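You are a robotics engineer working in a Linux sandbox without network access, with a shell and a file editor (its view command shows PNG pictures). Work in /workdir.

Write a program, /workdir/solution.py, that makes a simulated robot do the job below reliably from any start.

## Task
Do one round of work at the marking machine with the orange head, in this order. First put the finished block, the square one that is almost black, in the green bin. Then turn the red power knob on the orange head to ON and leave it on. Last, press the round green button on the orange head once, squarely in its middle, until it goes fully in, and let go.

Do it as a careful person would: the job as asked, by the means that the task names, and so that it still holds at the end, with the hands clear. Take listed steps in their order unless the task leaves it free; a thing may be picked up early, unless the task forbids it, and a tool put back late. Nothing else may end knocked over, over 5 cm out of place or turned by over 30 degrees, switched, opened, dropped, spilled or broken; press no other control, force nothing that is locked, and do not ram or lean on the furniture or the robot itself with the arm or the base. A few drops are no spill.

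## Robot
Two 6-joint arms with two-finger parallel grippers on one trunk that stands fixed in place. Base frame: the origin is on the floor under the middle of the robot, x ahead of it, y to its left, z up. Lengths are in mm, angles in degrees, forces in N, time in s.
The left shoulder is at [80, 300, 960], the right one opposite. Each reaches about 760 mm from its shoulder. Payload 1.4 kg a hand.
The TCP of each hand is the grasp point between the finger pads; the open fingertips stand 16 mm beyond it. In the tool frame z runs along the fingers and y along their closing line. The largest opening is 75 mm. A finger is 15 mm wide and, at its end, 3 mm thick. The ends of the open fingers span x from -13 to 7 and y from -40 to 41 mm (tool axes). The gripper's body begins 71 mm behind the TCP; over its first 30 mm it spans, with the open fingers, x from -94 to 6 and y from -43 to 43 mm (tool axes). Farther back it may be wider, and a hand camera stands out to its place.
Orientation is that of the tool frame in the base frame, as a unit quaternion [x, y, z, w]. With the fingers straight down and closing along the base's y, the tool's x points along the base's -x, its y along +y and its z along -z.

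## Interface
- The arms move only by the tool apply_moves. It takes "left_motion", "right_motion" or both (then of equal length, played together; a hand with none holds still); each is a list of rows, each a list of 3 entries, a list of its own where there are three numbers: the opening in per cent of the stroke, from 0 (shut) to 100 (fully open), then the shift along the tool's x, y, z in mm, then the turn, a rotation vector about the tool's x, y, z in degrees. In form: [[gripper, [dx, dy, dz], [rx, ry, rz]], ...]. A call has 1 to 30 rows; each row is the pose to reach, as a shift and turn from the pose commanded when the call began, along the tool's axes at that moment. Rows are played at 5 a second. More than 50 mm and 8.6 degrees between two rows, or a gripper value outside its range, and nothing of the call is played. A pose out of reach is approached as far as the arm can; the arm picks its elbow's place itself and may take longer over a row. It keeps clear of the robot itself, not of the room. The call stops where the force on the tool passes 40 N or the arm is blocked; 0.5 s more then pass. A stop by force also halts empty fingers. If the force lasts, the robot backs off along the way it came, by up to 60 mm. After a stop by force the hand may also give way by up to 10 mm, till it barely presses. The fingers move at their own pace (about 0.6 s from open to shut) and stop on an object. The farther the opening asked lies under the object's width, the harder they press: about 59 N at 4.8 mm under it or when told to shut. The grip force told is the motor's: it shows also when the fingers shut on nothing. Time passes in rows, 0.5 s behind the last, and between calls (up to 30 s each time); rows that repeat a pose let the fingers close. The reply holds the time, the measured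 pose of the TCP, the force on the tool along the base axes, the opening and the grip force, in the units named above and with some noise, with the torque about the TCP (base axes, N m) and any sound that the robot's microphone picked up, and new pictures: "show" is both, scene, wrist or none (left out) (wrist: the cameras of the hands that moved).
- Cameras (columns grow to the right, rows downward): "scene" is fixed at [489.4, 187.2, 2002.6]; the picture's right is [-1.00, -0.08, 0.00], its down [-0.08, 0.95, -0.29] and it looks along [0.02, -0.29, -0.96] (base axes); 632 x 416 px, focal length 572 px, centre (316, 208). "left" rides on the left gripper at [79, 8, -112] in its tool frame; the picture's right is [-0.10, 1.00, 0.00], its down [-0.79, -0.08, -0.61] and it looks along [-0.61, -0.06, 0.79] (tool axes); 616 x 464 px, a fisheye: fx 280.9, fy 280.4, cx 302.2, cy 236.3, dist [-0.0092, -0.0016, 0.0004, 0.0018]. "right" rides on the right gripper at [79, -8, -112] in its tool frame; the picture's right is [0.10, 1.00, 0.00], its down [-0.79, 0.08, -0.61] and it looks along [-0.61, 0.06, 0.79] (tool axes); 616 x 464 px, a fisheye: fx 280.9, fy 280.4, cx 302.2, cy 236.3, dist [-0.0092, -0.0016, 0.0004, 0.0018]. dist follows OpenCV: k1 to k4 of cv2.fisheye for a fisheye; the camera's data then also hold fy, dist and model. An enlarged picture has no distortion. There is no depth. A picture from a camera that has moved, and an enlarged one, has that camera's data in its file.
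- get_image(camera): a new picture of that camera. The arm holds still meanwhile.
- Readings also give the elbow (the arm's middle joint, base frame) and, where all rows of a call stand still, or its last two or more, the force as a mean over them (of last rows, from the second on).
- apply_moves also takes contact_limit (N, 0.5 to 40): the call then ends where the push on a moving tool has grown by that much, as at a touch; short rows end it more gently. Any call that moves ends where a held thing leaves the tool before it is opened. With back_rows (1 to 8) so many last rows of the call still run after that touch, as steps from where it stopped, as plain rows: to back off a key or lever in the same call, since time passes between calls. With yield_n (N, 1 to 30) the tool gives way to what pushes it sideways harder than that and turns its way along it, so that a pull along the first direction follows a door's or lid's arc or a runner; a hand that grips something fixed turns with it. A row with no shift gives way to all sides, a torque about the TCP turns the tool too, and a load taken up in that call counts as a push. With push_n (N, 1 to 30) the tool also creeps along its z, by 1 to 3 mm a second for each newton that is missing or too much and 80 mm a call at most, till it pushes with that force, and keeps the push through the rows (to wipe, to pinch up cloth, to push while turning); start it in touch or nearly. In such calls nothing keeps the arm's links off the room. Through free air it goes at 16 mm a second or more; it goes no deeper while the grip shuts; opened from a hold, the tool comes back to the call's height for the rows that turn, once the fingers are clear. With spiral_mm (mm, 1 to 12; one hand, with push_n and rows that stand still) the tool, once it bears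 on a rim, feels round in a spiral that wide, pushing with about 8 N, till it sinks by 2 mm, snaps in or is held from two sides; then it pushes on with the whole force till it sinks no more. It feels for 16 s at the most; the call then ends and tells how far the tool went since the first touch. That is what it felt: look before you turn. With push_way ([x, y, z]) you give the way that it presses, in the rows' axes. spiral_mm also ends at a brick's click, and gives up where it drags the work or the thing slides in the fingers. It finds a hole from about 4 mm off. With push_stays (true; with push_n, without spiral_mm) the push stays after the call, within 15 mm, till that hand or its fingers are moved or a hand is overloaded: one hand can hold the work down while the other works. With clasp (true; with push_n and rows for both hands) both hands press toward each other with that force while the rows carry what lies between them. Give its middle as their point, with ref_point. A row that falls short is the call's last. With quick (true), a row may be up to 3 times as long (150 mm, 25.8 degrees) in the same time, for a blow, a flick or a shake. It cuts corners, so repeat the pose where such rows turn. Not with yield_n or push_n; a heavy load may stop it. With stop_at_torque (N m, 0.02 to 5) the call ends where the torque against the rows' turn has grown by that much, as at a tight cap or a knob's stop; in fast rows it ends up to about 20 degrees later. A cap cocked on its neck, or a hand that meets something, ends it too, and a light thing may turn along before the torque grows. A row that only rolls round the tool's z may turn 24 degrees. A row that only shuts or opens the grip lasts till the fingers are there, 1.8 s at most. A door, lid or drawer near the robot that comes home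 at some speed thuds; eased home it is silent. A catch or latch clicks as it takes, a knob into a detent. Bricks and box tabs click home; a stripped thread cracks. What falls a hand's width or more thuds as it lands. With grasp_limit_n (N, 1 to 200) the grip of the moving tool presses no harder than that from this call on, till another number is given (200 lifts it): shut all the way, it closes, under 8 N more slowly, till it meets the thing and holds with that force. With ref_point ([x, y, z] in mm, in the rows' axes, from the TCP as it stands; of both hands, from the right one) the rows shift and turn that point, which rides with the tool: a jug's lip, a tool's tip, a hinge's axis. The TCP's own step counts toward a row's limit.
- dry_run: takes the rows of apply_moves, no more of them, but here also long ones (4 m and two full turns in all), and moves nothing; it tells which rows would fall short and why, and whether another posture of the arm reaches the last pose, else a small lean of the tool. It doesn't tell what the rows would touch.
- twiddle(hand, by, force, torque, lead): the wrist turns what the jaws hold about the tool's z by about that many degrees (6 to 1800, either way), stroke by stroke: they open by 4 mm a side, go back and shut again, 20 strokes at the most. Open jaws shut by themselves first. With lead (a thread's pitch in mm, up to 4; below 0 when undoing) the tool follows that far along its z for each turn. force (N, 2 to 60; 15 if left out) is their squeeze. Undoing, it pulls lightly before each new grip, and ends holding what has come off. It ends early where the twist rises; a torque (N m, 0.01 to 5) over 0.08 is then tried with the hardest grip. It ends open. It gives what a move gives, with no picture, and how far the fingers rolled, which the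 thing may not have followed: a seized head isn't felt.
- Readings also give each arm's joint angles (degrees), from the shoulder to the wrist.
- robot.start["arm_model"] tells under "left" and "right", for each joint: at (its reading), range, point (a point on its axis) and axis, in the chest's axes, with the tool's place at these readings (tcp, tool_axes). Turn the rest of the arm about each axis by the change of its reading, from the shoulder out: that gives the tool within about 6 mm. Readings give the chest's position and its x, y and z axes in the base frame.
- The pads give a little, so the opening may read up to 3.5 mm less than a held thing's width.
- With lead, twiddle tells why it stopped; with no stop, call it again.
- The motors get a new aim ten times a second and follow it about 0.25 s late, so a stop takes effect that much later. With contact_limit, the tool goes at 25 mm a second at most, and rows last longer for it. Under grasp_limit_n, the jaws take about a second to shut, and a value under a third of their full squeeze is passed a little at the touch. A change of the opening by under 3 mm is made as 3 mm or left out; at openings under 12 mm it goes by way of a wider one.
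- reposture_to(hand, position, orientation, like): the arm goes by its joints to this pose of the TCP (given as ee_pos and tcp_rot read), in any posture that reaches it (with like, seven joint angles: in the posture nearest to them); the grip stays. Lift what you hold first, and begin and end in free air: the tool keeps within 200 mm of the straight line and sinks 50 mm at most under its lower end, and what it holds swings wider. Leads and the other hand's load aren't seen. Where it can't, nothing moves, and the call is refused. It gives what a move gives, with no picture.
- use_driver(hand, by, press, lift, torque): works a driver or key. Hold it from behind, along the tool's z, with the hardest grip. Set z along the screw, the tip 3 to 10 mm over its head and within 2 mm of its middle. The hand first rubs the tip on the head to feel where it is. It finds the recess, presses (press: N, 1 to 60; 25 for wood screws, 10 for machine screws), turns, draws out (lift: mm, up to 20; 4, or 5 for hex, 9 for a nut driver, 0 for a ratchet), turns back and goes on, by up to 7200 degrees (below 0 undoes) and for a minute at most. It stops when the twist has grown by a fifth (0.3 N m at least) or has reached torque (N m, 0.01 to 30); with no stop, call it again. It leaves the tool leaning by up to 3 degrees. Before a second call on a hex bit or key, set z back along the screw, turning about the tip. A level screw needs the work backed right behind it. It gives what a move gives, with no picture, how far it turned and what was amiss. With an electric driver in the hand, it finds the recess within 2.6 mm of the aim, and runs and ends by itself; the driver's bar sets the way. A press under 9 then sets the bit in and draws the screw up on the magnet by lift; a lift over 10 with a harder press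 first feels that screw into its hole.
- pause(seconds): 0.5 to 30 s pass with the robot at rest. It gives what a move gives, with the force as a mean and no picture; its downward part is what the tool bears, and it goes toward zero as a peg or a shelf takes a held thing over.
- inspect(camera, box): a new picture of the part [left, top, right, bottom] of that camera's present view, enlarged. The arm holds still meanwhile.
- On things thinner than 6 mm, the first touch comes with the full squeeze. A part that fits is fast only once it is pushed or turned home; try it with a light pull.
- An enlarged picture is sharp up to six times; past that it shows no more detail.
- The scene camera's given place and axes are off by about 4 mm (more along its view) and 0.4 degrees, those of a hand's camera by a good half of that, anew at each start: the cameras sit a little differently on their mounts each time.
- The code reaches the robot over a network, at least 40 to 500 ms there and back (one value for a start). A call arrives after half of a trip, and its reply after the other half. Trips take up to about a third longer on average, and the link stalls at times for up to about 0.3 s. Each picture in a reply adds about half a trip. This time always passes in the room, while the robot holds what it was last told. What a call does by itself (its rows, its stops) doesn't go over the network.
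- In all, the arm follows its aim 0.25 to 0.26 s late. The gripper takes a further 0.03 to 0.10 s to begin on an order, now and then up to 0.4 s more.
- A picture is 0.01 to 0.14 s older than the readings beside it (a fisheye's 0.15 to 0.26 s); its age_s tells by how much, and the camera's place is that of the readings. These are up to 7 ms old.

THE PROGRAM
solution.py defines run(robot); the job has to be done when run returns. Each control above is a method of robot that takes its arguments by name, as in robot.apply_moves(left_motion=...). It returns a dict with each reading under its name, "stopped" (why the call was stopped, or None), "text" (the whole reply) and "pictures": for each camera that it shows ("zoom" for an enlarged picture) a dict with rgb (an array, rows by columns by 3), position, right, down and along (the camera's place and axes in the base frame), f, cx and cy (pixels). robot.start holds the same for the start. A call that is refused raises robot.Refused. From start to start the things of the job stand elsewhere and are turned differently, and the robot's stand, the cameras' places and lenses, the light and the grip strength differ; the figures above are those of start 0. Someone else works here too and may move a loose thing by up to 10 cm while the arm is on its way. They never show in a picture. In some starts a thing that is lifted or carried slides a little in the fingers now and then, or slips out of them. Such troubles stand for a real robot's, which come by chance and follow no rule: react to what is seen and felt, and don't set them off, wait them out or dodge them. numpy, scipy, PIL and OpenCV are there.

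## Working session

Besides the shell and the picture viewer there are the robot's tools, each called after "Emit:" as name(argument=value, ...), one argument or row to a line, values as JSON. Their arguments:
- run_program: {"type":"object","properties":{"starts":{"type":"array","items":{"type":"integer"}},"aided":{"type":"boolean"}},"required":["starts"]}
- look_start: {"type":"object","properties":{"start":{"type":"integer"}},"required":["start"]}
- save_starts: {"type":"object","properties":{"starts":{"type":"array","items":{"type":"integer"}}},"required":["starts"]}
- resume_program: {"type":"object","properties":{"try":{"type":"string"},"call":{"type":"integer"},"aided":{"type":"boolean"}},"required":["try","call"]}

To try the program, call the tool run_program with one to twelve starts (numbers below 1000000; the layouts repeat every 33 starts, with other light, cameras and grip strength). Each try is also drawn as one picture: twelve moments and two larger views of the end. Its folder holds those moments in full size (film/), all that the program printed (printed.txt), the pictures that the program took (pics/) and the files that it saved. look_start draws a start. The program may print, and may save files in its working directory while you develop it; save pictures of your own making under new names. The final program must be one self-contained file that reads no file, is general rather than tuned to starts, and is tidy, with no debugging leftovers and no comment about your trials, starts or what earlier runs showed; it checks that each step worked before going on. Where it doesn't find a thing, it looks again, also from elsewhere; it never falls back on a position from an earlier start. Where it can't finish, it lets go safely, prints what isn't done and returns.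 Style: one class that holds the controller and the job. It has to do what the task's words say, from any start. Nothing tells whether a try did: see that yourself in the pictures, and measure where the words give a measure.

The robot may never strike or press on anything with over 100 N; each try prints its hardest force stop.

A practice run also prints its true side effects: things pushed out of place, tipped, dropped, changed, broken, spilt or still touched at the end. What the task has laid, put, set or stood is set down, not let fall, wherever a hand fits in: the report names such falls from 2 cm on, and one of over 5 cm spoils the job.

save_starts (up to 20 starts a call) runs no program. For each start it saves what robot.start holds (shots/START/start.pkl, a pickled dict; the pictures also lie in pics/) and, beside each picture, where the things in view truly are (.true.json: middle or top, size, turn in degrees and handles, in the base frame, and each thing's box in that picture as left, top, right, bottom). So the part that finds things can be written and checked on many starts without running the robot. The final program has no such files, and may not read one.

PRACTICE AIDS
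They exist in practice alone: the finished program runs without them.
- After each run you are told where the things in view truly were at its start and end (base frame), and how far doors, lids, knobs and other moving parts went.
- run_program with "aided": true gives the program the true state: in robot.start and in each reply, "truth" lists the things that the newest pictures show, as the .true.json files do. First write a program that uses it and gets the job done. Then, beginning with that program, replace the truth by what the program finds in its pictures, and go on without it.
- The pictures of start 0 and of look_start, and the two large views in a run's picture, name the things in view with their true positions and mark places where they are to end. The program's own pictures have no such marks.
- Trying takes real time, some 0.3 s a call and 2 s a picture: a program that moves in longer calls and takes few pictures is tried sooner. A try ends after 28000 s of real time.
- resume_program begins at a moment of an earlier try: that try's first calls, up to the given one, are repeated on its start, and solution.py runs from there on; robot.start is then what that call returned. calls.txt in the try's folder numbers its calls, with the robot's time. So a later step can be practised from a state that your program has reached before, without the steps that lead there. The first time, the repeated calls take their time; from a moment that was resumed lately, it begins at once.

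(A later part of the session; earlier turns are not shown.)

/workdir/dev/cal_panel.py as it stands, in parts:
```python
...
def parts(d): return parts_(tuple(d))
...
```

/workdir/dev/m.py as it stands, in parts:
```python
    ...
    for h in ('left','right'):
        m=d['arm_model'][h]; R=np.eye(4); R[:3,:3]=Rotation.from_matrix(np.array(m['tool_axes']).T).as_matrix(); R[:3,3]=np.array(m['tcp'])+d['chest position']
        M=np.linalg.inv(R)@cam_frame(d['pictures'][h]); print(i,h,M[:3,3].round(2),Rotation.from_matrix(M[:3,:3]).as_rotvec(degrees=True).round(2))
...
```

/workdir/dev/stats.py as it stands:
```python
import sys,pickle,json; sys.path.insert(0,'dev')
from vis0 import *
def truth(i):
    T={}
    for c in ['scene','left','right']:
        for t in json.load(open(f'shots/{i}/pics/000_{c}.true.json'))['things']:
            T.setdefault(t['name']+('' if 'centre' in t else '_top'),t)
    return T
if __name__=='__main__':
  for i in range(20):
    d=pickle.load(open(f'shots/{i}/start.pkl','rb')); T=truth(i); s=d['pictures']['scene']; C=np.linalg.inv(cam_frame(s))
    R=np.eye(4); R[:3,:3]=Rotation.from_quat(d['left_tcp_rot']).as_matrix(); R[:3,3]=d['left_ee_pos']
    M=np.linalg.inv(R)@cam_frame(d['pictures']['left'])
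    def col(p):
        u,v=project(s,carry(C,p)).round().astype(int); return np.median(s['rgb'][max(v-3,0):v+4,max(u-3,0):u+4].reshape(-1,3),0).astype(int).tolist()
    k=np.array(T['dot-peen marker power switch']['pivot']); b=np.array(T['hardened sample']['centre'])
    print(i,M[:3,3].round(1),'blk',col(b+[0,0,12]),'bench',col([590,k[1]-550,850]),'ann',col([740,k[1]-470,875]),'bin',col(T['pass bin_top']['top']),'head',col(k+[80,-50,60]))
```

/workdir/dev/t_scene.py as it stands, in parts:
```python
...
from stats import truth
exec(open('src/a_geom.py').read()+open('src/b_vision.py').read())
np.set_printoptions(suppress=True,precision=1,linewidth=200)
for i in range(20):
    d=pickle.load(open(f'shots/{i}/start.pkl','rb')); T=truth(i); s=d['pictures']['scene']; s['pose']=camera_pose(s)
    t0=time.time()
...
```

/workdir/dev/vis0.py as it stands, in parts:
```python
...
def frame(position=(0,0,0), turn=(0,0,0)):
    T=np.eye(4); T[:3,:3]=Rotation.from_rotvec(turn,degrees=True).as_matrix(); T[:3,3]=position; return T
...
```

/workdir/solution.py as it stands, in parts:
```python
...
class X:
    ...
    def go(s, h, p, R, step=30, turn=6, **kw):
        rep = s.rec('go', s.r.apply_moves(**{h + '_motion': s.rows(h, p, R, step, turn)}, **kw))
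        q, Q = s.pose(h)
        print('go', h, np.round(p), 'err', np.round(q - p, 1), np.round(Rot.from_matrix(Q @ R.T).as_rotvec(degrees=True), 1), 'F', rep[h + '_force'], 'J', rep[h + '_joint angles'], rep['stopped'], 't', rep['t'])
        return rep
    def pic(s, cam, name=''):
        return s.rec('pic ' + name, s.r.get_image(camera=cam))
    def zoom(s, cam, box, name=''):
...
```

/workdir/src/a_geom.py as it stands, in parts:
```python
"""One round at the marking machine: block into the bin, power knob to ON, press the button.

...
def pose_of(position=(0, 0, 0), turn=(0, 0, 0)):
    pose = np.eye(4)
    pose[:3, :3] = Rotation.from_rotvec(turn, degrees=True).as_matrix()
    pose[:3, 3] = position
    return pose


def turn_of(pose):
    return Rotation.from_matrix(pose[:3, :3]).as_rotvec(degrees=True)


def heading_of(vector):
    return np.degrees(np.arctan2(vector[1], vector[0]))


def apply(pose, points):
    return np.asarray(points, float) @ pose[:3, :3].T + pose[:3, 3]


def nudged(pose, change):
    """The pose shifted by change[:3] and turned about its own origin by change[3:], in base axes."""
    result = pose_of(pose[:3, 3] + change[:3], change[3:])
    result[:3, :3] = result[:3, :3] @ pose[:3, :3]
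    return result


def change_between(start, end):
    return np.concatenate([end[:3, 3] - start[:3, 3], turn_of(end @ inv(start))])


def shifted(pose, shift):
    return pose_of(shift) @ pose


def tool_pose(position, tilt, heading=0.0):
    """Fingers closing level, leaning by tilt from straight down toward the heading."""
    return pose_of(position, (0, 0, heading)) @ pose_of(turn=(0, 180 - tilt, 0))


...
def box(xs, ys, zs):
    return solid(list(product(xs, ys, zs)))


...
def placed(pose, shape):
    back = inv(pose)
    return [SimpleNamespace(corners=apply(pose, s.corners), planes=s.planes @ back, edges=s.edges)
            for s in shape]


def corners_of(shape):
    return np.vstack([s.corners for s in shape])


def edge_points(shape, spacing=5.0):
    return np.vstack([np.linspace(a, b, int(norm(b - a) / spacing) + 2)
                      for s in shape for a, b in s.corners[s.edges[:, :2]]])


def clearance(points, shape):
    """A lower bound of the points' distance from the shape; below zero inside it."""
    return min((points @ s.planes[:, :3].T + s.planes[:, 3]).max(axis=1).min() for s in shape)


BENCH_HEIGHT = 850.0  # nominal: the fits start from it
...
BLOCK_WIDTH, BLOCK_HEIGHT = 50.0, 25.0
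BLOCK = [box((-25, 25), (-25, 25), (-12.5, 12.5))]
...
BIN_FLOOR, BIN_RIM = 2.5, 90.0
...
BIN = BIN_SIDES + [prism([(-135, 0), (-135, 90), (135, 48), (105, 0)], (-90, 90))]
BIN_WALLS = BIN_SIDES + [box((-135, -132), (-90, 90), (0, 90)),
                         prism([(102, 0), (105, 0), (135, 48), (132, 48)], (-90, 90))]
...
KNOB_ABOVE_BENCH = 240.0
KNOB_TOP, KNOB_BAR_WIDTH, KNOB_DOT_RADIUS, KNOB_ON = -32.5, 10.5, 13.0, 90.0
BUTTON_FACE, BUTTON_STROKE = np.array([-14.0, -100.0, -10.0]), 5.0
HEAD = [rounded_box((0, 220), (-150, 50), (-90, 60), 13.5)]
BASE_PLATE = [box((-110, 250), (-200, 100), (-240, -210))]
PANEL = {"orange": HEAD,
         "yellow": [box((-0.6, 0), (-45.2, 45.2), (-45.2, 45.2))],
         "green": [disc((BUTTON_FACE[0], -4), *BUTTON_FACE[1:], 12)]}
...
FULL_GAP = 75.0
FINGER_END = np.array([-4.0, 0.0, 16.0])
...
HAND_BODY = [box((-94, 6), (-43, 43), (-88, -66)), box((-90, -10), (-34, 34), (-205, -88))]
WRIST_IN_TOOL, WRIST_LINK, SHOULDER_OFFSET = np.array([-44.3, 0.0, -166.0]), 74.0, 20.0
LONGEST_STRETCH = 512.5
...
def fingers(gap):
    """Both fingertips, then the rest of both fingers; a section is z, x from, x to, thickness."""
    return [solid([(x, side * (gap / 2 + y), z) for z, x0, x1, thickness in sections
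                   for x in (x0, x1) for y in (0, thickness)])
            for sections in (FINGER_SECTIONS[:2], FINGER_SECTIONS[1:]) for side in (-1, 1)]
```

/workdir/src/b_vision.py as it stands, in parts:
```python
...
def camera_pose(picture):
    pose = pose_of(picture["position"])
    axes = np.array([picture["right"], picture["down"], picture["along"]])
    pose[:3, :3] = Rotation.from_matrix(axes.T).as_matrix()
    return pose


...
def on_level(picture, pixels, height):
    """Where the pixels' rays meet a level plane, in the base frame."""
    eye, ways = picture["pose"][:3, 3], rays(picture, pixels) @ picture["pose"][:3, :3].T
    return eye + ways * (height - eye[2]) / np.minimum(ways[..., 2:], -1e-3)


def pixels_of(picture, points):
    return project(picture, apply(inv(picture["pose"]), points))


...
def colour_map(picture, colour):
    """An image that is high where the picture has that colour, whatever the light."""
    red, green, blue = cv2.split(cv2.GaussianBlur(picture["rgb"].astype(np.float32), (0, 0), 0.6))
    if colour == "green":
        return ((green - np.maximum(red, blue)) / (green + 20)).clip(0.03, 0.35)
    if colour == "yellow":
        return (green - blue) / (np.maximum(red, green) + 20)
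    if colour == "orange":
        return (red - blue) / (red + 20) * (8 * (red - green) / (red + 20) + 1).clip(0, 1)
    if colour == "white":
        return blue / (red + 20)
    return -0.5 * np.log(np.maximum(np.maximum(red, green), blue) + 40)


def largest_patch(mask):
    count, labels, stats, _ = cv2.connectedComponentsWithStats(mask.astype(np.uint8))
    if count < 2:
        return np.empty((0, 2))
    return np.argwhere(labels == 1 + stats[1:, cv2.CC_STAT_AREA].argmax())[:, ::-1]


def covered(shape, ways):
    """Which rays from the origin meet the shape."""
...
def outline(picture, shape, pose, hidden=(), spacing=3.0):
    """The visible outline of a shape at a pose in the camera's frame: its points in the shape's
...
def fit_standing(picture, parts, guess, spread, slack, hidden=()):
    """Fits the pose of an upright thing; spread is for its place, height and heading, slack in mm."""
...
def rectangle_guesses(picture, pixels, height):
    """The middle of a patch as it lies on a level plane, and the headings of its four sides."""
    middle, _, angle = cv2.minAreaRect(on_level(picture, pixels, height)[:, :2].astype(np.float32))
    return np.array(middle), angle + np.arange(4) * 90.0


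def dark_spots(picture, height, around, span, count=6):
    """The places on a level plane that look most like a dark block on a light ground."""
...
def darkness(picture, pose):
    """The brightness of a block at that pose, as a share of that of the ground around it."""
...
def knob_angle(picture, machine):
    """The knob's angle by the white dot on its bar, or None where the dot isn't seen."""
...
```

View /workdir/tmp/a.png

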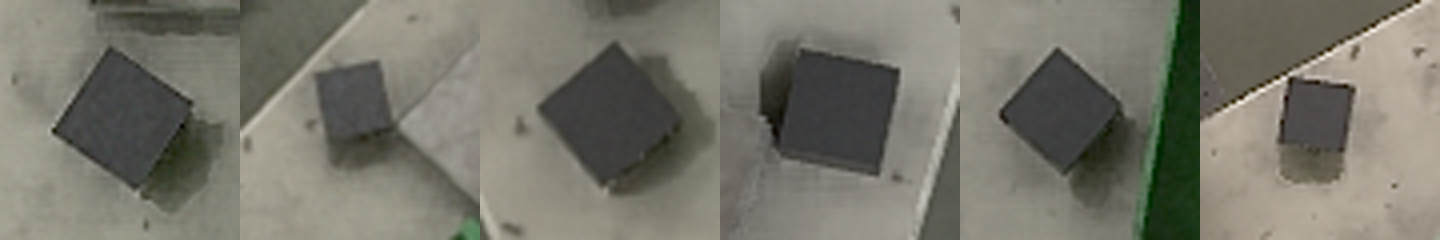

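```bash
cd /workdir; python3 - <<'E'
s=open('src/b_vision.py').read()
s=s.replace("""    return -0.5 * np.log(np.maximum(np.maximum(red, green), blue) + 40)
""","""    # Dark: shadows on the bench are dark too, but yellower than steel.
    return 0.7 * np.log((blue + 25) / (green + 25)).clip(-0.25, 0.05) - 0.5 * np.log(np.maximum(red, green) + 40)
""")
open('src/b_vision.py','w').write(s)
E
cat > src/c_job.py <<'E'
class MarkingRound:
    """The controller and the job. The right hand takes the block, the left works the machine.

    A step that can't be finished raises RuntimeError.
    """

    def __init__(self, robot):
        self.robot = robot
        self.readings = dict(robot.start)
        hands = ("left", "right")
        self.aim = {hand: self.read_pose(hand) for hand in hands}
        self.error = {hand: np.zeros(6) for hand in hands}  # from the read pose to the true one
        self.opening = {hand: FULL_GAP for hand in hands}
        self.mount = {hand: inv(self.read_pose(hand)) @ camera_pose(robot.start["pictures"][hand])
                      for hand in hands}
        self.mount_checked = set()
        self.shoulder = {hand: np.array([*robot.start["arm_model"][hand]["point"][0][:2], 0.0])
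                         + robot.start["chest position"] for hand in hands}
        self.machine = self.bin = self.block = None
        self.held = None  # the block's pose in the right tool's frame while it is held

    # The arms

    def call(self, control, **arguments):
        reply = getattr(self.robot, control)(**arguments)
        self.readings.update(reply)
        return reply

    def read_pose(self, hand):
        turn = Rotation.from_quat(self.readings[f"{hand}_tcp_rot"]).as_rotvec(degrees=True)
        return pose_of(self.readings[f"{hand}_ee_pos"], turn)

    def pose(self, hand):
        return nudged(self.read_pose(hand), self.error[hand])

    def gap(self, hand):
        return self.readings[f"{hand}_finger_gap"]

    def stretch(self, hand, pose):
        """The distance from the shoulder to the wrist for a pose as the readings give it."""
        wrist = apply(pose, WRIST_IN_TOOL) - self.shoulder[hand]
        out = np.array([*wrist[:2], 0.0]) / norm(wrist[:2])
        link = out * (pose[:3, 2] @ out) + (0, 0, pose[2, 2])
        return norm(wrist - WRIST_LINK * link / norm(link) - SHOULDER_OFFSET * out)

    def overreach(self, hand, pose):
        """By how much a true pose lies beyond the arm's reach."""
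        return self.stretch(hand, nudged(pose, -self.error[hand])) - LONGEST_STRETCH

    def drawn_in(self, hand, pose):
        """The pose, drawn level toward the shoulder until the arm reaches it."""
        for _ in range(5):
            out = (pose[:3, 3] - self.shoulder[hand]) * (1, 1, 0)
            pose = shifted(pose, -out / norm(out) * max(0.0, self.stretch(hand, pose) - LONGEST_STRETCH))
        return pose

    def play(self, hand, aims, **options):
        """Sends the aims as rows. Returns whether they ran without a stop."""
        back, lead = inv(self.aim[hand]), change_between(self.read_pose(hand), self.aim[hand])
        rows = [[100 * self.opening[hand] / FULL_GAP, (back @ aim)[:3, 3].tolist(), turn_of(back @ aim).tolist()]
                for aim in aims]
        stopped = self.call("apply_moves", **{f"{hand}_motion": rows}, **options)["stopped"]
        self.aim[hand] = nudged(self.read_pose(hand), lead) if stopped else aims[-1]
        return not stopped

    def move(self, hand, target, step=30.0, **options):
        """Goes straight to a true pose, aiming past it by as much as the arm now hangs behind."""
        lead = change_between(self.read_pose(hand), self.aim[hand]).clip(-30, 30)
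        change = change_between(self.aim[hand], nudged(nudged(target, -self.error[hand]), lead))
        count = min(int(max(norm(change[:3]) / step, norm(change[3:]) / 6)) + 1, 29)
        aims = [self.drawn_in(hand, nudged(self.aim[hand], change * (k + 1) / count)) for k in range(count)]
        return self.play(hand, aims + aims[-1:], **options)

    def travel(self, hand, *targets):
        for target in targets:
            if not self.move(hand, target):
                raise RuntimeError(f"the {hand} arm was stopped on its way: {self.readings['stopped']}")

    def is_at(self, hand, target, tolerance):
        miss = change_between(self.pose(hand), target)
        return norm(miss[:3]) < tolerance and norm(miss[3:]) < max(tolerance, 1.5)

    def settle(self, hand, target, tolerance=1.5, tries=5):
        """Moves again and again, since friction leaves the arm short. Returns whether it got there."""
        for _ in range(tries):
            if self.is_at(hand, target, tolerance) or not self.move(hand, target, step=15.0):
                break
        return self.is_at(hand, target, tolerance)

    def set_opening(self, hand, opening):
        self.opening[hand] = float(np.clip(opening, 0, FULL_GAP))
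        self.play(hand, [self.aim[hand]] * 3)

    def hand_shape(self, hand, gap):
        x, y, z = self.mount[hand][:3, 3]
        camera = [box((-10, x), (y - 6, y + 6), (z - 14, z - 3)),
                  box((x - 8, x + 22), (y - 13, y + 13), (z - 24, z + 6))]
        return fingers(round(gap)) + HAND_BODY + camera

    def obstacles(self):
        return placed(self.bin, BIN_WALLS) + placed(self.machine, HEAD + BASE_PLATE)

    # Looking

    def picture(self, camera, around=None):
        """A new picture with the camera's true pose, enlarged around some points if they are given."""
        view = dict(self.robot.start["pictures"][camera])
        view["pose"] = camera_pose(view) if camera == "scene" else self.pose(camera) @ self.mount[camera]
        if around is None:
            return {**self.call("get_image", camera=camera)["pictures"][camera], "pose": view["pose"]}
        size = np.array(view["rgb"].shape[1::-1])
        pixels = pixels_of(view, around).clip(0, size)
        half = np.clip(np.ptp(pixels, axis=0).max() / 2 + (15 if camera == "scene" else 45), 50, 175)
        middle = ((pixels.min(axis=0) + pixels.max(axis=0)) / 2).clip(half, size - half)
        part = [int(edge) for edge in (*(middle - half), *(middle + half))]
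        return {**self.call("inspect", camera=camera, box=part)["pictures"]["zoom"], "pose": view["pose"]}

    def in_the_way(self, camera):
        """The robot's own parts that may hide something from a camera, in the base frame."""
        shape = []
        for hand in ("left", "right"):
            own = self.hand_shape(hand, self.gap(hand))
            shape += placed(self.pose(hand), own[:-2] if camera == hand else own)
        if self.held is not None:
            shape += placed(self.pose("right") @ self.held, BLOCK)
        return shape

    def check_mount(self, hand, picture):
        """Finds where the camera truly sits on the hand from the fingertips in its picture."""
        mount = self.mount[hand]
        change, share = fit_outline(picture, {"dark": fingers(round(self.gap(hand)))[:2]},
                                    lambda change: inv(nudged(mount, change)), (3, 3, 3, 0, 0, 0),
                                    picture["f"] / 25, placed(inv(mount), fingers(round(self.gap(hand)))[2:]))
        if share > 0.7 and norm(change) < 9:
            self.mount[hand] = nudged(mount, change)
            self.mount_checked.add(hand)

    def sight(self, hand, parts, pose, around=None, share_needed=0.55):
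        """Fits the hand's true pose to a thing of known pose. Returns the picture, or None if the
        thing isn't there."""
        picture = self.picture(hand, around)
        if hand not in self.mount_checked and self.held is None and self.gap(hand) > 30:
            self.check_mount(hand, picture)
        guess, mount = self.pose(hand), self.mount[hand]
        hidden = placed(inv(guess @ mount), self.in_the_way(hand))
        change, share = fit_outline(picture, parts, lambda change: inv(nudged(guess, change) @ mount) @ pose,
                                    (15, 15, 15, 3, 3, 3), 0.17 * picture["f"], hidden)
        error = change_between(self.read_pose(hand), nudged(guess, change))
        if share < share_needed or norm(error[:3]) > 40 or norm(error[3:]) > 11:
            return None
        self.error[hand] = error
        return {**picture, "pose": self.pose(hand) @ mount}

    def search(self, what, find, hand):
        """Looks for a thing with the scene camera, then with the arm out of its way and with the
        hand's camera from two places."""
        side = 1 if hand == "left" else -1
        found = find("scene")
        for y, heading in ((450, -35), (150, 0)):
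            if found is None:
                self.travel(hand, tool_pose((390, side * y, 1080), 25, side * heading))
                found = find("scene")
            if found is None:
                found = find(hand)
        if found is None:
            raise RuntimeError(f"{what} isn't in sight")
        return found

    def find_machine(self, camera):
        picture = self.picture(camera)
        orange = (colour_map(picture, "orange") > 0.55).astype(np.uint8)
        patch = largest_patch(cv2.morphologyEx(orange, cv2.MORPH_OPEN, np.ones((5, 5))))
        if len(patch) < 300:
            return None
        height = BENCH_HEIGHT + KNOB_ABOVE_BENCH
        middle, headings = rectangle_guesses(picture, patch, height + 40)
        facing = heading_of(middle)
        headings = [min(headings, key=lambda h: abs((h - facing + 180) % 360 - 180)), facing - 15, facing + 15]
        to_knob = pose_of(-corners_of(HEAD).mean(axis=0) * (1, 1, 0))
        pose, share = max((fit_standing(picture, {"orange": HEAD}, pose_of((*middle, height), (0, 0, h)) @ to_knob,
                                        (40, 10, 15), 70, self.in_the_way(camera)) for h in headings),
                          key=lambda fit: fit[1])
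        return pose if share > 0.45 else None

    def find_bin(self, camera):
        picture = self.picture(camera)
        patch = largest_patch(colour_map(picture, "green") > 0.24)
        if len(patch) < 300:
            return None
        middle, headings = rectangle_guesses(picture, patch, BENCH_HEIGHT + 55)
        if camera == "scene":
            picture = self.picture(camera, on_level(picture, patch, BENCH_HEIGHT))
        hidden = self.in_the_way(camera) + placed(self.machine, HEAD)
        pose, share = max((fit_standing(picture, {"green": BIN}, pose_of((*middle, BENCH_HEIGHT), (0, 0, h)),
                                        (30, 10, 10), 40, hidden) for h in headings), key=lambda fit: fit[1])
        return pose if share > 0.5 else None

    def find_block(self, camera):
        """The almost black square block on the bench within the right arm's reach."""
        picture, height = self.picture(camera), self.bin[2, 3] + BLOCK_HEIGHT / 2
        hidden = self.in_the_way(camera)
        spots = dark_spots(picture, height, self.bin[:2, 3] * (0.8, 1), 380, count=12)
        free = ~covered(placed(pose_of(-picture["pose"][:3, 3]), hidden + placed(self.bin, BIN)),
                        spots - picture["pose"][:3, 3])
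        best, best_share = None, 0.55
        for spot in spots[free & (spots[:, 0] > 400)][:4]:
            close = self.picture(camera, apply(pose_of(spot), corners_of(BLOCK)))
            pose, share = max((fit_standing(close, {"dark": BLOCK}, pose_of(spot, (0, 0, h)), (15, 5, 20), 15, hidden)
                               for h in (0, 22, 45, 67)), key=lambda fit: fit[1])
            if share > best_share and darkness(close, pose) < 0.41:
                best, best_share = pose, share
            if best_share > 0.75:
                break
        return best

    # The block

    def plan_grip(self):
        """The grip on the block that keeps the hand clearest of what stands around it."""
        middle, obstacles = self.block[:3, 3], self.obstacles()
        points = edge_points(self.hand_shape("right", 70))
        outward = heading_of(middle - self.shoulder["right"])
        grips = []
        for quarter, tilt, ahead in product(range(4), (30, 35, 40, 45, 50), (4, -2, -8, -14)):
            heading = heading_of(self.block[:3, 0]) + 90 * quarter
            askew = abs((heading - outward + 180) % 360 - 180)
            grip = shifted(pose_of(middle, (0, 0, heading)), (0, 0, 7)) @ tool_pose((ahead, 0, 0), tilt)
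            if askew < 68 and self.overreach("right", shifted(grip, (0, 0, 40))) < -4:
                room = min(clearance(apply(grip, points), obstacles), 14)
                grips.append((room - askew / 15 - abs(tilt - 35) / 5 - abs(ahead + 2) / 6, room, grip))
        if not grips or max(grips, key=lambda grip: grip[0])[1] < 0:
            raise RuntimeError("the hand can't get at the block")
        return max(grips, key=lambda grip: grip[0])[2]

    def sight_block(self):
        around = apply(self.block, corners_of(BLOCK))
        if "right" not in self.mount_checked:
            around = np.vstack([around, apply(self.pose("right"), corners_of(fingers(FULL_GAP)[:2]))])
        return self.sight("right", {"dark": BLOCK}, self.block, around)

    def reach_for_block(self):
        """Brings the fingers round the block, looking on the way. False if it isn't where it was."""
        grip = self.plan_grip()
        away = 0.5 * (np.array([0, 0, 1]) - grip[:3, 2])
        self.travel("right", shifted(grip, 100 * away))
        if not self.sight_block():
            return False
        for distance, tolerance in ((48, 3.0), (24, 2.5), (0, 2.0)):
            self.settle("right", shifted(grip, distance * away), tolerance)
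            if not self.sight_block():
                self.travel("right", shifted(self.pose("right"), (100 - distance) * away))
                return False
        return self.settle("right", grip, 2.5) or self.is_at("right", grip, 4.5)

    def pick_block(self):
        """Grips the block and lifts it a little. Returns whether it is in the hand."""
        self.set_opening("right", FULL_GAP)
        if self.reach_for_block():
            self.set_opening("right", 0)
            self.held = inv(self.pose("right")) @ self.block
            if self.is_holding():
                self.move("right", shifted(self.pose("right"), (0, 0, 30)), step=10.0)
        return self.is_holding()

    def is_holding(self):
        if self.held is not None and not BLOCK_WIDTH - 6 < self.gap("right") < BLOCK_WIDTH + 4:
            self.held = None
        return self.held is not None

    def way_into_bin(self):
        """A frame on the bin's floor whose x leads away from the right shoulder."""
        outward = heading_of(self.bin[:3, 3] - self.shoulder["right"])
        quarters = round((outward - heading_of(self.bin[:3, 0])) / 90)
        return self.bin @ pose_of((0, 0, BIN_FLOOR), (0, 0, 90 * quarters))

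    def plan_release(self):
        """The pose that sets the block lowest in the bin, within reach and clear of the walls."""
        floor, obstacles = self.way_into_bin(), self.obstacles()
        block = placed(self.held, BLOCK)
        points = edge_points(self.hand_shape("right", BLOCK_WIDTH + 8) + block)
        side = 10 * np.sign(apply(inv(floor), self.shoulder["right"])[1])
        best, lowest = None, np.inf
        for tilt in range(34, 68, 2):
            lean = tool_pose((0, side, 0), tilt)
            touching = -apply(lean, corners_of(block))[:, 2].min()
            for lift in range(0, 60, 2):
                height = touching + lift + (lean @ self.held)[2, 3]
                if height > lowest - 0.5:
                    break
                pose = floor @ shifted(lean, (0, 0, touching + lift))
                for _ in range(3):
                    pose = shifted(pose, -floor[:3, 0] * self.overreach("right", shifted(pose, (0, 0, 10))))
                room, pose = max(((clearance(apply(near, points), obstacles), near)
                                  for near in (shifted(pose, -floor[:3, 0] * back) for back in (0, 4, 8, 14, 22))),
                                 key=lambda option: option[0])
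                if room > 4.5 and apply(inv(floor) @ pose, self.held[:3, 3])[0] > -95:
                    best, lowest = pose, height
                    break
        if best is None:
            raise RuntimeError("the hand can't get into the bin")
        return best

    def over_bin(self, release, height, back=0.0):
        """The release pose raised until the block is that high over the rim, as far in as the arm reaches."""
        forward = self.way_into_bin()[:3, 0]
        foot = apply(release @ self.held, corners_of(BLOCK))[:, 2].min()
        pose = shifted(release, (0, 0, max(0.0, self.bin[2, 3] + BIN_RIM + height - foot)) - back * forward)
        for _ in range(3):
            pose = shifted(pose, -forward * max(0.0, self.overreach("right", shifted(pose, (0, 0, 10)))))
        return pose

    def sight_bin(self):
        """Checks the hand against the bin, and finds the bin anew if it has been moved."""
        if not self.sight("right", {"green": BIN}, self.bin):
            self.bin = self.search("the bin", self.find_bin, "right")
            return False
        return True

    def carry_to_bin(self):
        """Carries the block over and sets it down. False if it is lost on the way."""
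        release = self.plan_release()
        before = self.over_bin(release, 35, back=120)
        here = self.pose("right")
        self.move("right", shifted(here, (0, 0, before[2, 3] - here[2, 3])), step=20.0)
        for height, back in ((35, 120), (25, 0)):
            if not self.is_holding():
                return False
            self.settle("right", self.over_bin(release, height, back), 6.0)
            self.sight_bin()
            release = self.plan_release()
        way_out = [self.over_bin(release, 30, 120)]
        for height in (20, -15, -45):
            way_out.append(self.over_bin(release, height))
            self.settle("right", way_out[-1], 3.0, tries=3)
        self.settle("right", release, 2.0, tries=3)
        self.set_opening("right", BLOCK_WIDTH + 10)
        self.held = None
        self.travel("right", *way_out[::-1])
        return True

    def put_block_in_bin(self):
        self.machine = self.search("the machine", self.find_machine, "left")
        self.bin = self.search("the bin", self.find_bin, "right")
        self.block = self.search("the block", self.find_block, "right")
        self.travel("right", shifted(self.pose("right"), (0, 0, 90)))
        for _ in range(6):
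            if self.pick_block() and self.carry_to_bin():
                self.travel("right", tool_pose((400, -330, 1020), 40))
                return
            self.block = self.search("the block", self.find_block, "right")
        raise RuntimeError("the block could not be got into the bin")

    # The machine

    def at_panel(self, point, roll=0.0):
        """The left hand square to the panel, with the fingers' end at a point of the machine."""
        return self.machine @ tool_pose(point, 90) @ pose_of(turn=(0, 0, roll)) @ pose_of(-FINGER_END)

    def sight_panel(self):
        around = apply(self.machine, [(0, y, z) for y in (-150, 50) for z in (-90, 60)])
        around = np.vstack([around, apply(self.pose("left"), corners_of(fingers(round(self.gap("left")))[:2]))])
        picture = self.sight("left", PANEL, self.machine, around)
        if picture is None:
            raise RuntimeError("the machine's panel isn't in sight")
        return picture

    def read_knob(self):
        """The knob's angle, looked at from a little way off."""
        for point in ((-95, -20, 25), (-120, 10, 50), (-110, -50, 0)):
            self.travel("left", self.at_panel(point))
            angle = knob_angle(self.sight_panel(), self.machine)
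            if angle is not None:
                return angle
        raise RuntimeError("the knob's setting can't be seen")

    def turn_knob(self, angle):
        """Grips the bar, which stands at that angle, turns it to ON and lets go."""
        self.set_opening("left", 40)
        for depth, tolerance in ((KNOB_TOP - 25, 3.0), (KNOB_TOP - 8, 2.0)):
            self.settle("left", self.at_panel((depth, 0, 0), angle), tolerance)
            self.sight_panel()
        self.settle("left", self.at_panel((KNOB_TOP + 17, 0, 0), angle), 2.0)
        self.set_opening("left", 0)
        if abs(self.gap("left") - KNOB_BAR_WIDTH) < 5:
            for roll in np.linspace(angle, KNOB_ON + 4, 7)[1:]:
                if not self.move("left", self.at_panel((KNOB_TOP + 17, 0, 0), roll)):
                    break
        self.set_opening("left", 40)
        self.travel("left", shifted(self.pose("left"), -55 * self.machine[:3, 0]))

    def switch_on(self):
        self.travel("left", tool_pose((400, 300, 1000), 20))
        for _ in range(4):
            angle = self.read_knob()
            if angle > KNOB_ON - 5:
                return
            self.turn_knob(angle)
        raise RuntimeError("the knob doesn't stay at ON")

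    def press_button(self):
        self.set_opening("left", 0)
        for distance, tolerance in ((40, 3.0), (18, 1.5), (6, 1.0)):
            self.settle("left", self.at_panel(BUTTON_FACE - (distance, 0, 0)), tolerance)
            self.sight_panel()
        self.settle("left", self.at_panel(BUTTON_FACE - (4, 0, 0)), 1.0)
        self.play("left", [self.aim["left"]] * 10, push_n=18, push_stays=True)
        self.sight_panel()
        self.travel("left", self.at_panel(BUTTON_FACE - (60, 0, 0)))
        self.travel("left", tool_pose((450, 300, 1080), 70))

    def run(self):
        steps = [("put the block in the bin", self.put_block_in_bin),
                 ("turn the power knob to ON", self.switch_on),
                 ("press the button", self.press_button)]
        for done, (name, step) in enumerate(steps):
            try:
                step()
            except (RuntimeError, self.robot.Refused) as reason:
                print(f"Not done: {'; '.join(name for name, _ in steps[done:])} ({reason}).")
                return
            print(f"Done: {name}.")


def run(robot):
    MarkingRound(robot).run()
E
cat > src/z_debug.py <<'E'


import pickle as _pickle, sys as _sys
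_LOG = []; _OUT = []
np.set_printoptions(suppress=True, precision=1, linewidth=200)
def _p(*a): _OUT.append(' '.join(str(x) for x in a))
def _who():
    f = _sys._getframe(2); names = []
    while f and len(names) < 3:
        if f.f_code.co_name not in ('<genexpr>', '<lambda>', '_call', '_fit', '_move', '_play', 'play', 'move', 'call', '_sight'): names.append(f.f_code.co_name)
        f = f.f_back
    return '<'.join(names)
_c0 = MarkingRound.call
def _call(self, control, **a):
    r = _c0(self, control, **a)
    _LOG.append(dict(kind='call', control=control, args=a, reply=r, who=_who(), err={h: e.copy() for h, e in self.error.items()}, mount={h: e.copy() for h, e in self.mount.items()},
                     things=(self.machine, self.bin, self.block, self.held), readings={k: v for k, v in self.readings.items() if k not in ('pictures', 'truth', 'arm_model')}))
    if r.get('stopped'): _p('   STOP', r['stopped'])
    for line in r['text'].split('\n'):
        if not line.startswith(('t:', 'left_', 'right_', 'chest', 'taken', 'left joints allow', 'right joints allow')) and 'times; it has' not in line: _p('   TEXT', line)
    return r
MarkingRound.call = _call
def _n(): return sum(1 for e in _LOG if e['kind'] == 'call')
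_m0 = MarkingRound.move
def _move(self, hand, target, *a, **k):
    r = _m0(self, hand, target, *a, **k)
    _p(f"#{_n()} t{self.readings['t']} {_who()} {hand[0]} to", target[:3, 3], 'miss', change_between(target, self.pose(hand)), 'lead', change_between(self.read_pose(hand), self.aim[hand])[:3], 'F', np.array(self.readings[hand + '_force']).round(), 'g', self.gap(hand))
    return r
MarkingRound.move = _move
_f0 = fit_outline
def fit_outline(picture, parts, pose_at, spread, slack, hidden=()):
    c, s = _f0(picture, parts, pose_at, spread, slack, hidden)
    _LOG.append(dict(kind='fit', n=_n(), who=_who(), parts=list(parts), share=s, pts=[outline(picture, sh, pose_at(c), hidden)[1] for sh in parts.values()], change=c))
    _p(f"   fit #{_n()} {_who()} {list(parts)[0]} {s:.2f}", c)
    return c, s
_s0 = MarkingRound.sight
def _sight(self, hand, *a, **k):
    r = _s0(self, hand, *a, **k); _p('   sight', r is not None, 'error', self.error[hand], 'at', self.pose(hand)[:3, 3]); return r
MarkingRound.sight = _sight
def _show(owner, name, fmt):
    f = getattr(owner, name) if owner else globals()[name]
    def g(*a, **k):
        r = f(*a, **k); _p('   ' + name, None if r is None else fmt(r)); return r
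    setattr(owner, name, g) if owner else globals().__setitem__(name, g)
_thing = lambda T: f"{T[:3, 3]} h{heading_of(T[:3, 0]):.1f}"
_tool = lambda T: f"{T[:3, 3]} tilt {np.degrees(np.arccos(-T[2, 2])):.0f} h{heading_of(T[:3, 2]):.0f}"
for _name in ('find_machine', 'find_bin', 'find_block'): _show(MarkingRound, _name, _thing)
for _name in ('plan_grip', 'plan_release'): _show(MarkingRound, _name, _tool)
for _name in ('knob_angle', 'darkness'): _show(None, _name, lambda v: f"{v:.2f}")
def run(robot):
    try:
        MarkingRound(robot).run()
    finally:
        _pickle.dump(dict(start=robot.start, log=_LOG), open('log.pkl', 'wb')); open('trace.txt', 'w').write('\n'.join(_OUT) + '\n')
E
cat > build.sh <<'E'
#!/bin/bash
cd /workdir; cat src/a_geom.py src/b_vision.py src/c_job.py > src/main.py
if [ "$1" = clean ]; then cp src/main.py solution.py; else cat src/main.py src/z_debug.py $1 > solution.py; fi
python3 -m py_compile solution.py
E
chmod +x build.sh; ./build.sh; python3 dev/t_scene.py | grep -v head | cut -c1-110
```

```text
      [-7. -2.] 0.97 d0.23 -1 | [-369.  381.] 0.26 d0.26 11 | [113. 185.] 0.29 d0.84 30 | [-285.  -64.] 0.32 d
      [ -1. -12.] 0.92 d0.29 -0 | [-252. -193.] 0.54 d0.39 4 | [-395. -117.] 0.46 d0.48 2 | [-395.  101.] 0.45
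      [-387.   80.] 0.32 d0.22 5 | [1. 2.] 0.81 d0.31 -0 | [ 159. -181.] 0.41 d0.69 34 | [449. 265.] 0.35 d0.5
      [-3.  6.] 0.89 d0.32 0 | [-250. -400.] 0.50 d0.34 -39 | [320.  -7.] 0.18 d0.70 -28 | [212.   4.] 0.03 d0
      [-6.  0.] 0.90 d0.24 0 | [-325. -472.] 0.22 d0.72 -38 | [ -97. -493.] 0.57 d0.23 -5 | [ -20. -414.] 0.40
      [-5.  0.] 1.00 d0.19 -0 | [-408. -326.] 0.20 d0.42 -4 | [ -92. -229.] 0.50 d0.31 9 | [-365. -243.] 0.43 
      [-2. -3.] 0.94 d0.21 1 | [-387.  369.] 0.29 d0.29 -2 | [-122. -283.] 0.45 d0.32 -13 | [-274. -131.] 0.29
      [ 3. -4.] 0.76 d0.24 -1 | [ -81. -479.] 0.43 d0.36 15 | [-59. 289.] 0.54 d0.36 -2 | [195.  10.] 0.37 d0.
      [-348.   50.] 0.33 d0.18 36 | [-15.   7.] 0.77 d0.37 1 | [ 198. -223.] 0.44 d0.65 37 | [452. 151.] 0.26 
      [-12.   3.] 0.85 d0.29 -0 | [-392.  102.] 0.32 d0.18 -9 | [418. 379.] 0.33 d0.91 27 | [410. 355.] 0.37 d
      [  0. -11.] 0.97 d0.18 -1 | [  -7. -275.] 0.50 d0.37 -27 | [231.  97.] 0.38 d0.63 21 | [-28. 487.] 0.65 
      [ 2. -6.] 1.00 d0.27 0 | [-390.  512.] 0.25 d0.43 -27 | [-354.  230.] 0.39 d0.19 -26 | [-252. -292.] 0.3
      [ -4. -12.] 0.95 d0.25 -0 | [-261. -356.] 0.35 d0.92 -32 | [133.  24.] 0.29 d0.94 -22 | [-87. 282.] 0.47
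      [4. 1.] 0.79 d0.27 -1 | [-356.   41.] 0.39 d0.18 -14 | [ 177. -180.] 0.28 d0.76 -16 | [ 139. -115.] 0.66
      [11. -7.] 0.97 d0.24 1 | [-17. 393.] 0.60 d0.24 -31 | [  -8. -319.] 0.61 d0.46 -33 | [-284. -413.] 0.41 
      [-7. -2.] 1.00 d0.29 -1 | [-331.  183.] 0.36 d0.22 35 | [ 213. -113.] 0.42 d0.53 35 | [-158. -186.] 0.54
      [13.  3.] 0.93 d0.21 0 | [ -41. -170.] 0.37 d0.45 -14 | [-117.  416.] 0.35 d0.34 -12 | [-117. -241.] 0.5
      [3. 3.] 0.94 d0.24 0 | [-326.  159.] 0.32 d0.25 -0 | [-51. 411.] 0.56 d0.26 -5 | [-325.  241.] 0.47 d0.9
      [ 2. -1.] 0.89 d0.24 -1 | [-374.  482.] 0.24 d0.97 -29 | [-283. -125.] 0.50 d0.65 -4 | [260. 183.] 0.24 
      [  9. -10.] 0.97 d0.20 0 | [-366.  504.] 0.24 d0.76 7 | [-363. -121.] 0.30 d0.20 8 | [-364.  -44.] 0.25 
```

Emit:
run_program(
  starts=[0],
  aided=true,
)

```text
start 0: the program ran to its end; ended at 181 s after 122 calls; force stops 0; side effects: none; picture: runs/005_start0/film.png
truly, at the start (base frame, mm): hardened sample middle [573.0, -299.0, 862.0], turned -173.0 degrees; pass bin top [780.0, -220.0, 852.0], turned 90.0 degrees; dot-peen marker power switch middle [656.0, 100.0, 1090.0], turned to 0.0 degrees (shut 0.0, open 90.0); dot-peen marker mark button middle [662.0, 0.0, 1080.0], slid to -0.0 (shut 0.0, open 5.0); annealed sample middle [740.0, -360.0, 862.0], turned 90.0 degrees; pass bin middle [780.0, -220.0, 895.0], turned 90.0 degrees; anvil wipe middle [780.0, 350.0, 853.0], its own corners [[839.0, 268.0, 851.0], [841.0, 274.0, 853.0], [838.0, 275.0, 854.0], [833.0, 272.0, 856.0]], 27% lying open; dot-peen marker stylus carriage middle [710.0, 50.0, 969.0], slid to 0.0 (shut -16.0, open 16.0); aluminium block middle [730.0, 50.0, 892.0], turned 90.0 degrees;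 demagnetiser power switch middle [616.0, 690.0, 898.0], turned to 0.0 degrees (shut 0.0, open 90.0)
truly, at the end (base frame, mm): hardened sample middle [722.0, -231.0, 865.0], turned 180.0 degrees; pass bin top [780.0, -220.0, 852.0], turned 90.0 degrees; dot-peen marker power switch middle [656.0, 100.0, 1090.0], turned to 90.0 degrees (shut 0.0, open 90.0); dot-peen marker mark button middle [662.0, 0.0, 1080.0], slid to -0.0 (shut 0.0, open 5.0); dot-peen marker stylus carriage middle [710.0, 50.0, 969.0], slid to 0.4 (shut -16.0, open 16.0); annealed sample middle [740.0, -360.0, 862.0], turned 90.0 degrees; dot-peen marker pin middle [710.0, 50.0, 921.0], slid to 0.5 (shut 0.0, open 7.0); anvil wipe middle [780.0, 350.0, 853.0], its own corners [[839.0, 268.0, 851.0], [841.0, 274.0, 853.0], [838.0, 275.0, 854.0], [833.0, 272.0, 856.0]], 27% lying open; pass bin middle [780.0, -220.0, 895.0], turned 90.0 degrees; aluminium block middle [730.0, 50.0, 892.0], turned 90.0 degrees
truly, parts that move: dot-peen marker power switch turns from 0 (shut) to 90 (open) degrees: 0 at the start, 0 to 90 on the way, 90 at the end; dot-peen marker mark button slides from 0 (shut) to 5 (open) mm: -0 at the start, -0 to 5 on the way, -0 at the end; dot-peen marker stylus carriage slides from -16 (shut) to 16 (open) mm: 0 at the start, -5.8 to 4.5 on the way, 0.4 at the end; demagnetiser power switch turns from 0 (shut) to 90 (open) degrees: 0 at the start, 0 to 0 on the way, 0 at the end; hardness tester anvil slides from 0 (shut) to 28 (open) mm: 0 at the start, 0 to 0 on the way, 0 at the end; dot-peen marker pin slides from 0 (shut) to 7 (open) mm: 0 at the start, 0 to 5.9 on the way, 0.5 at the end
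Done: put the block in the bin.
Done: turn the power knob to ON.
Done: press the button.
```

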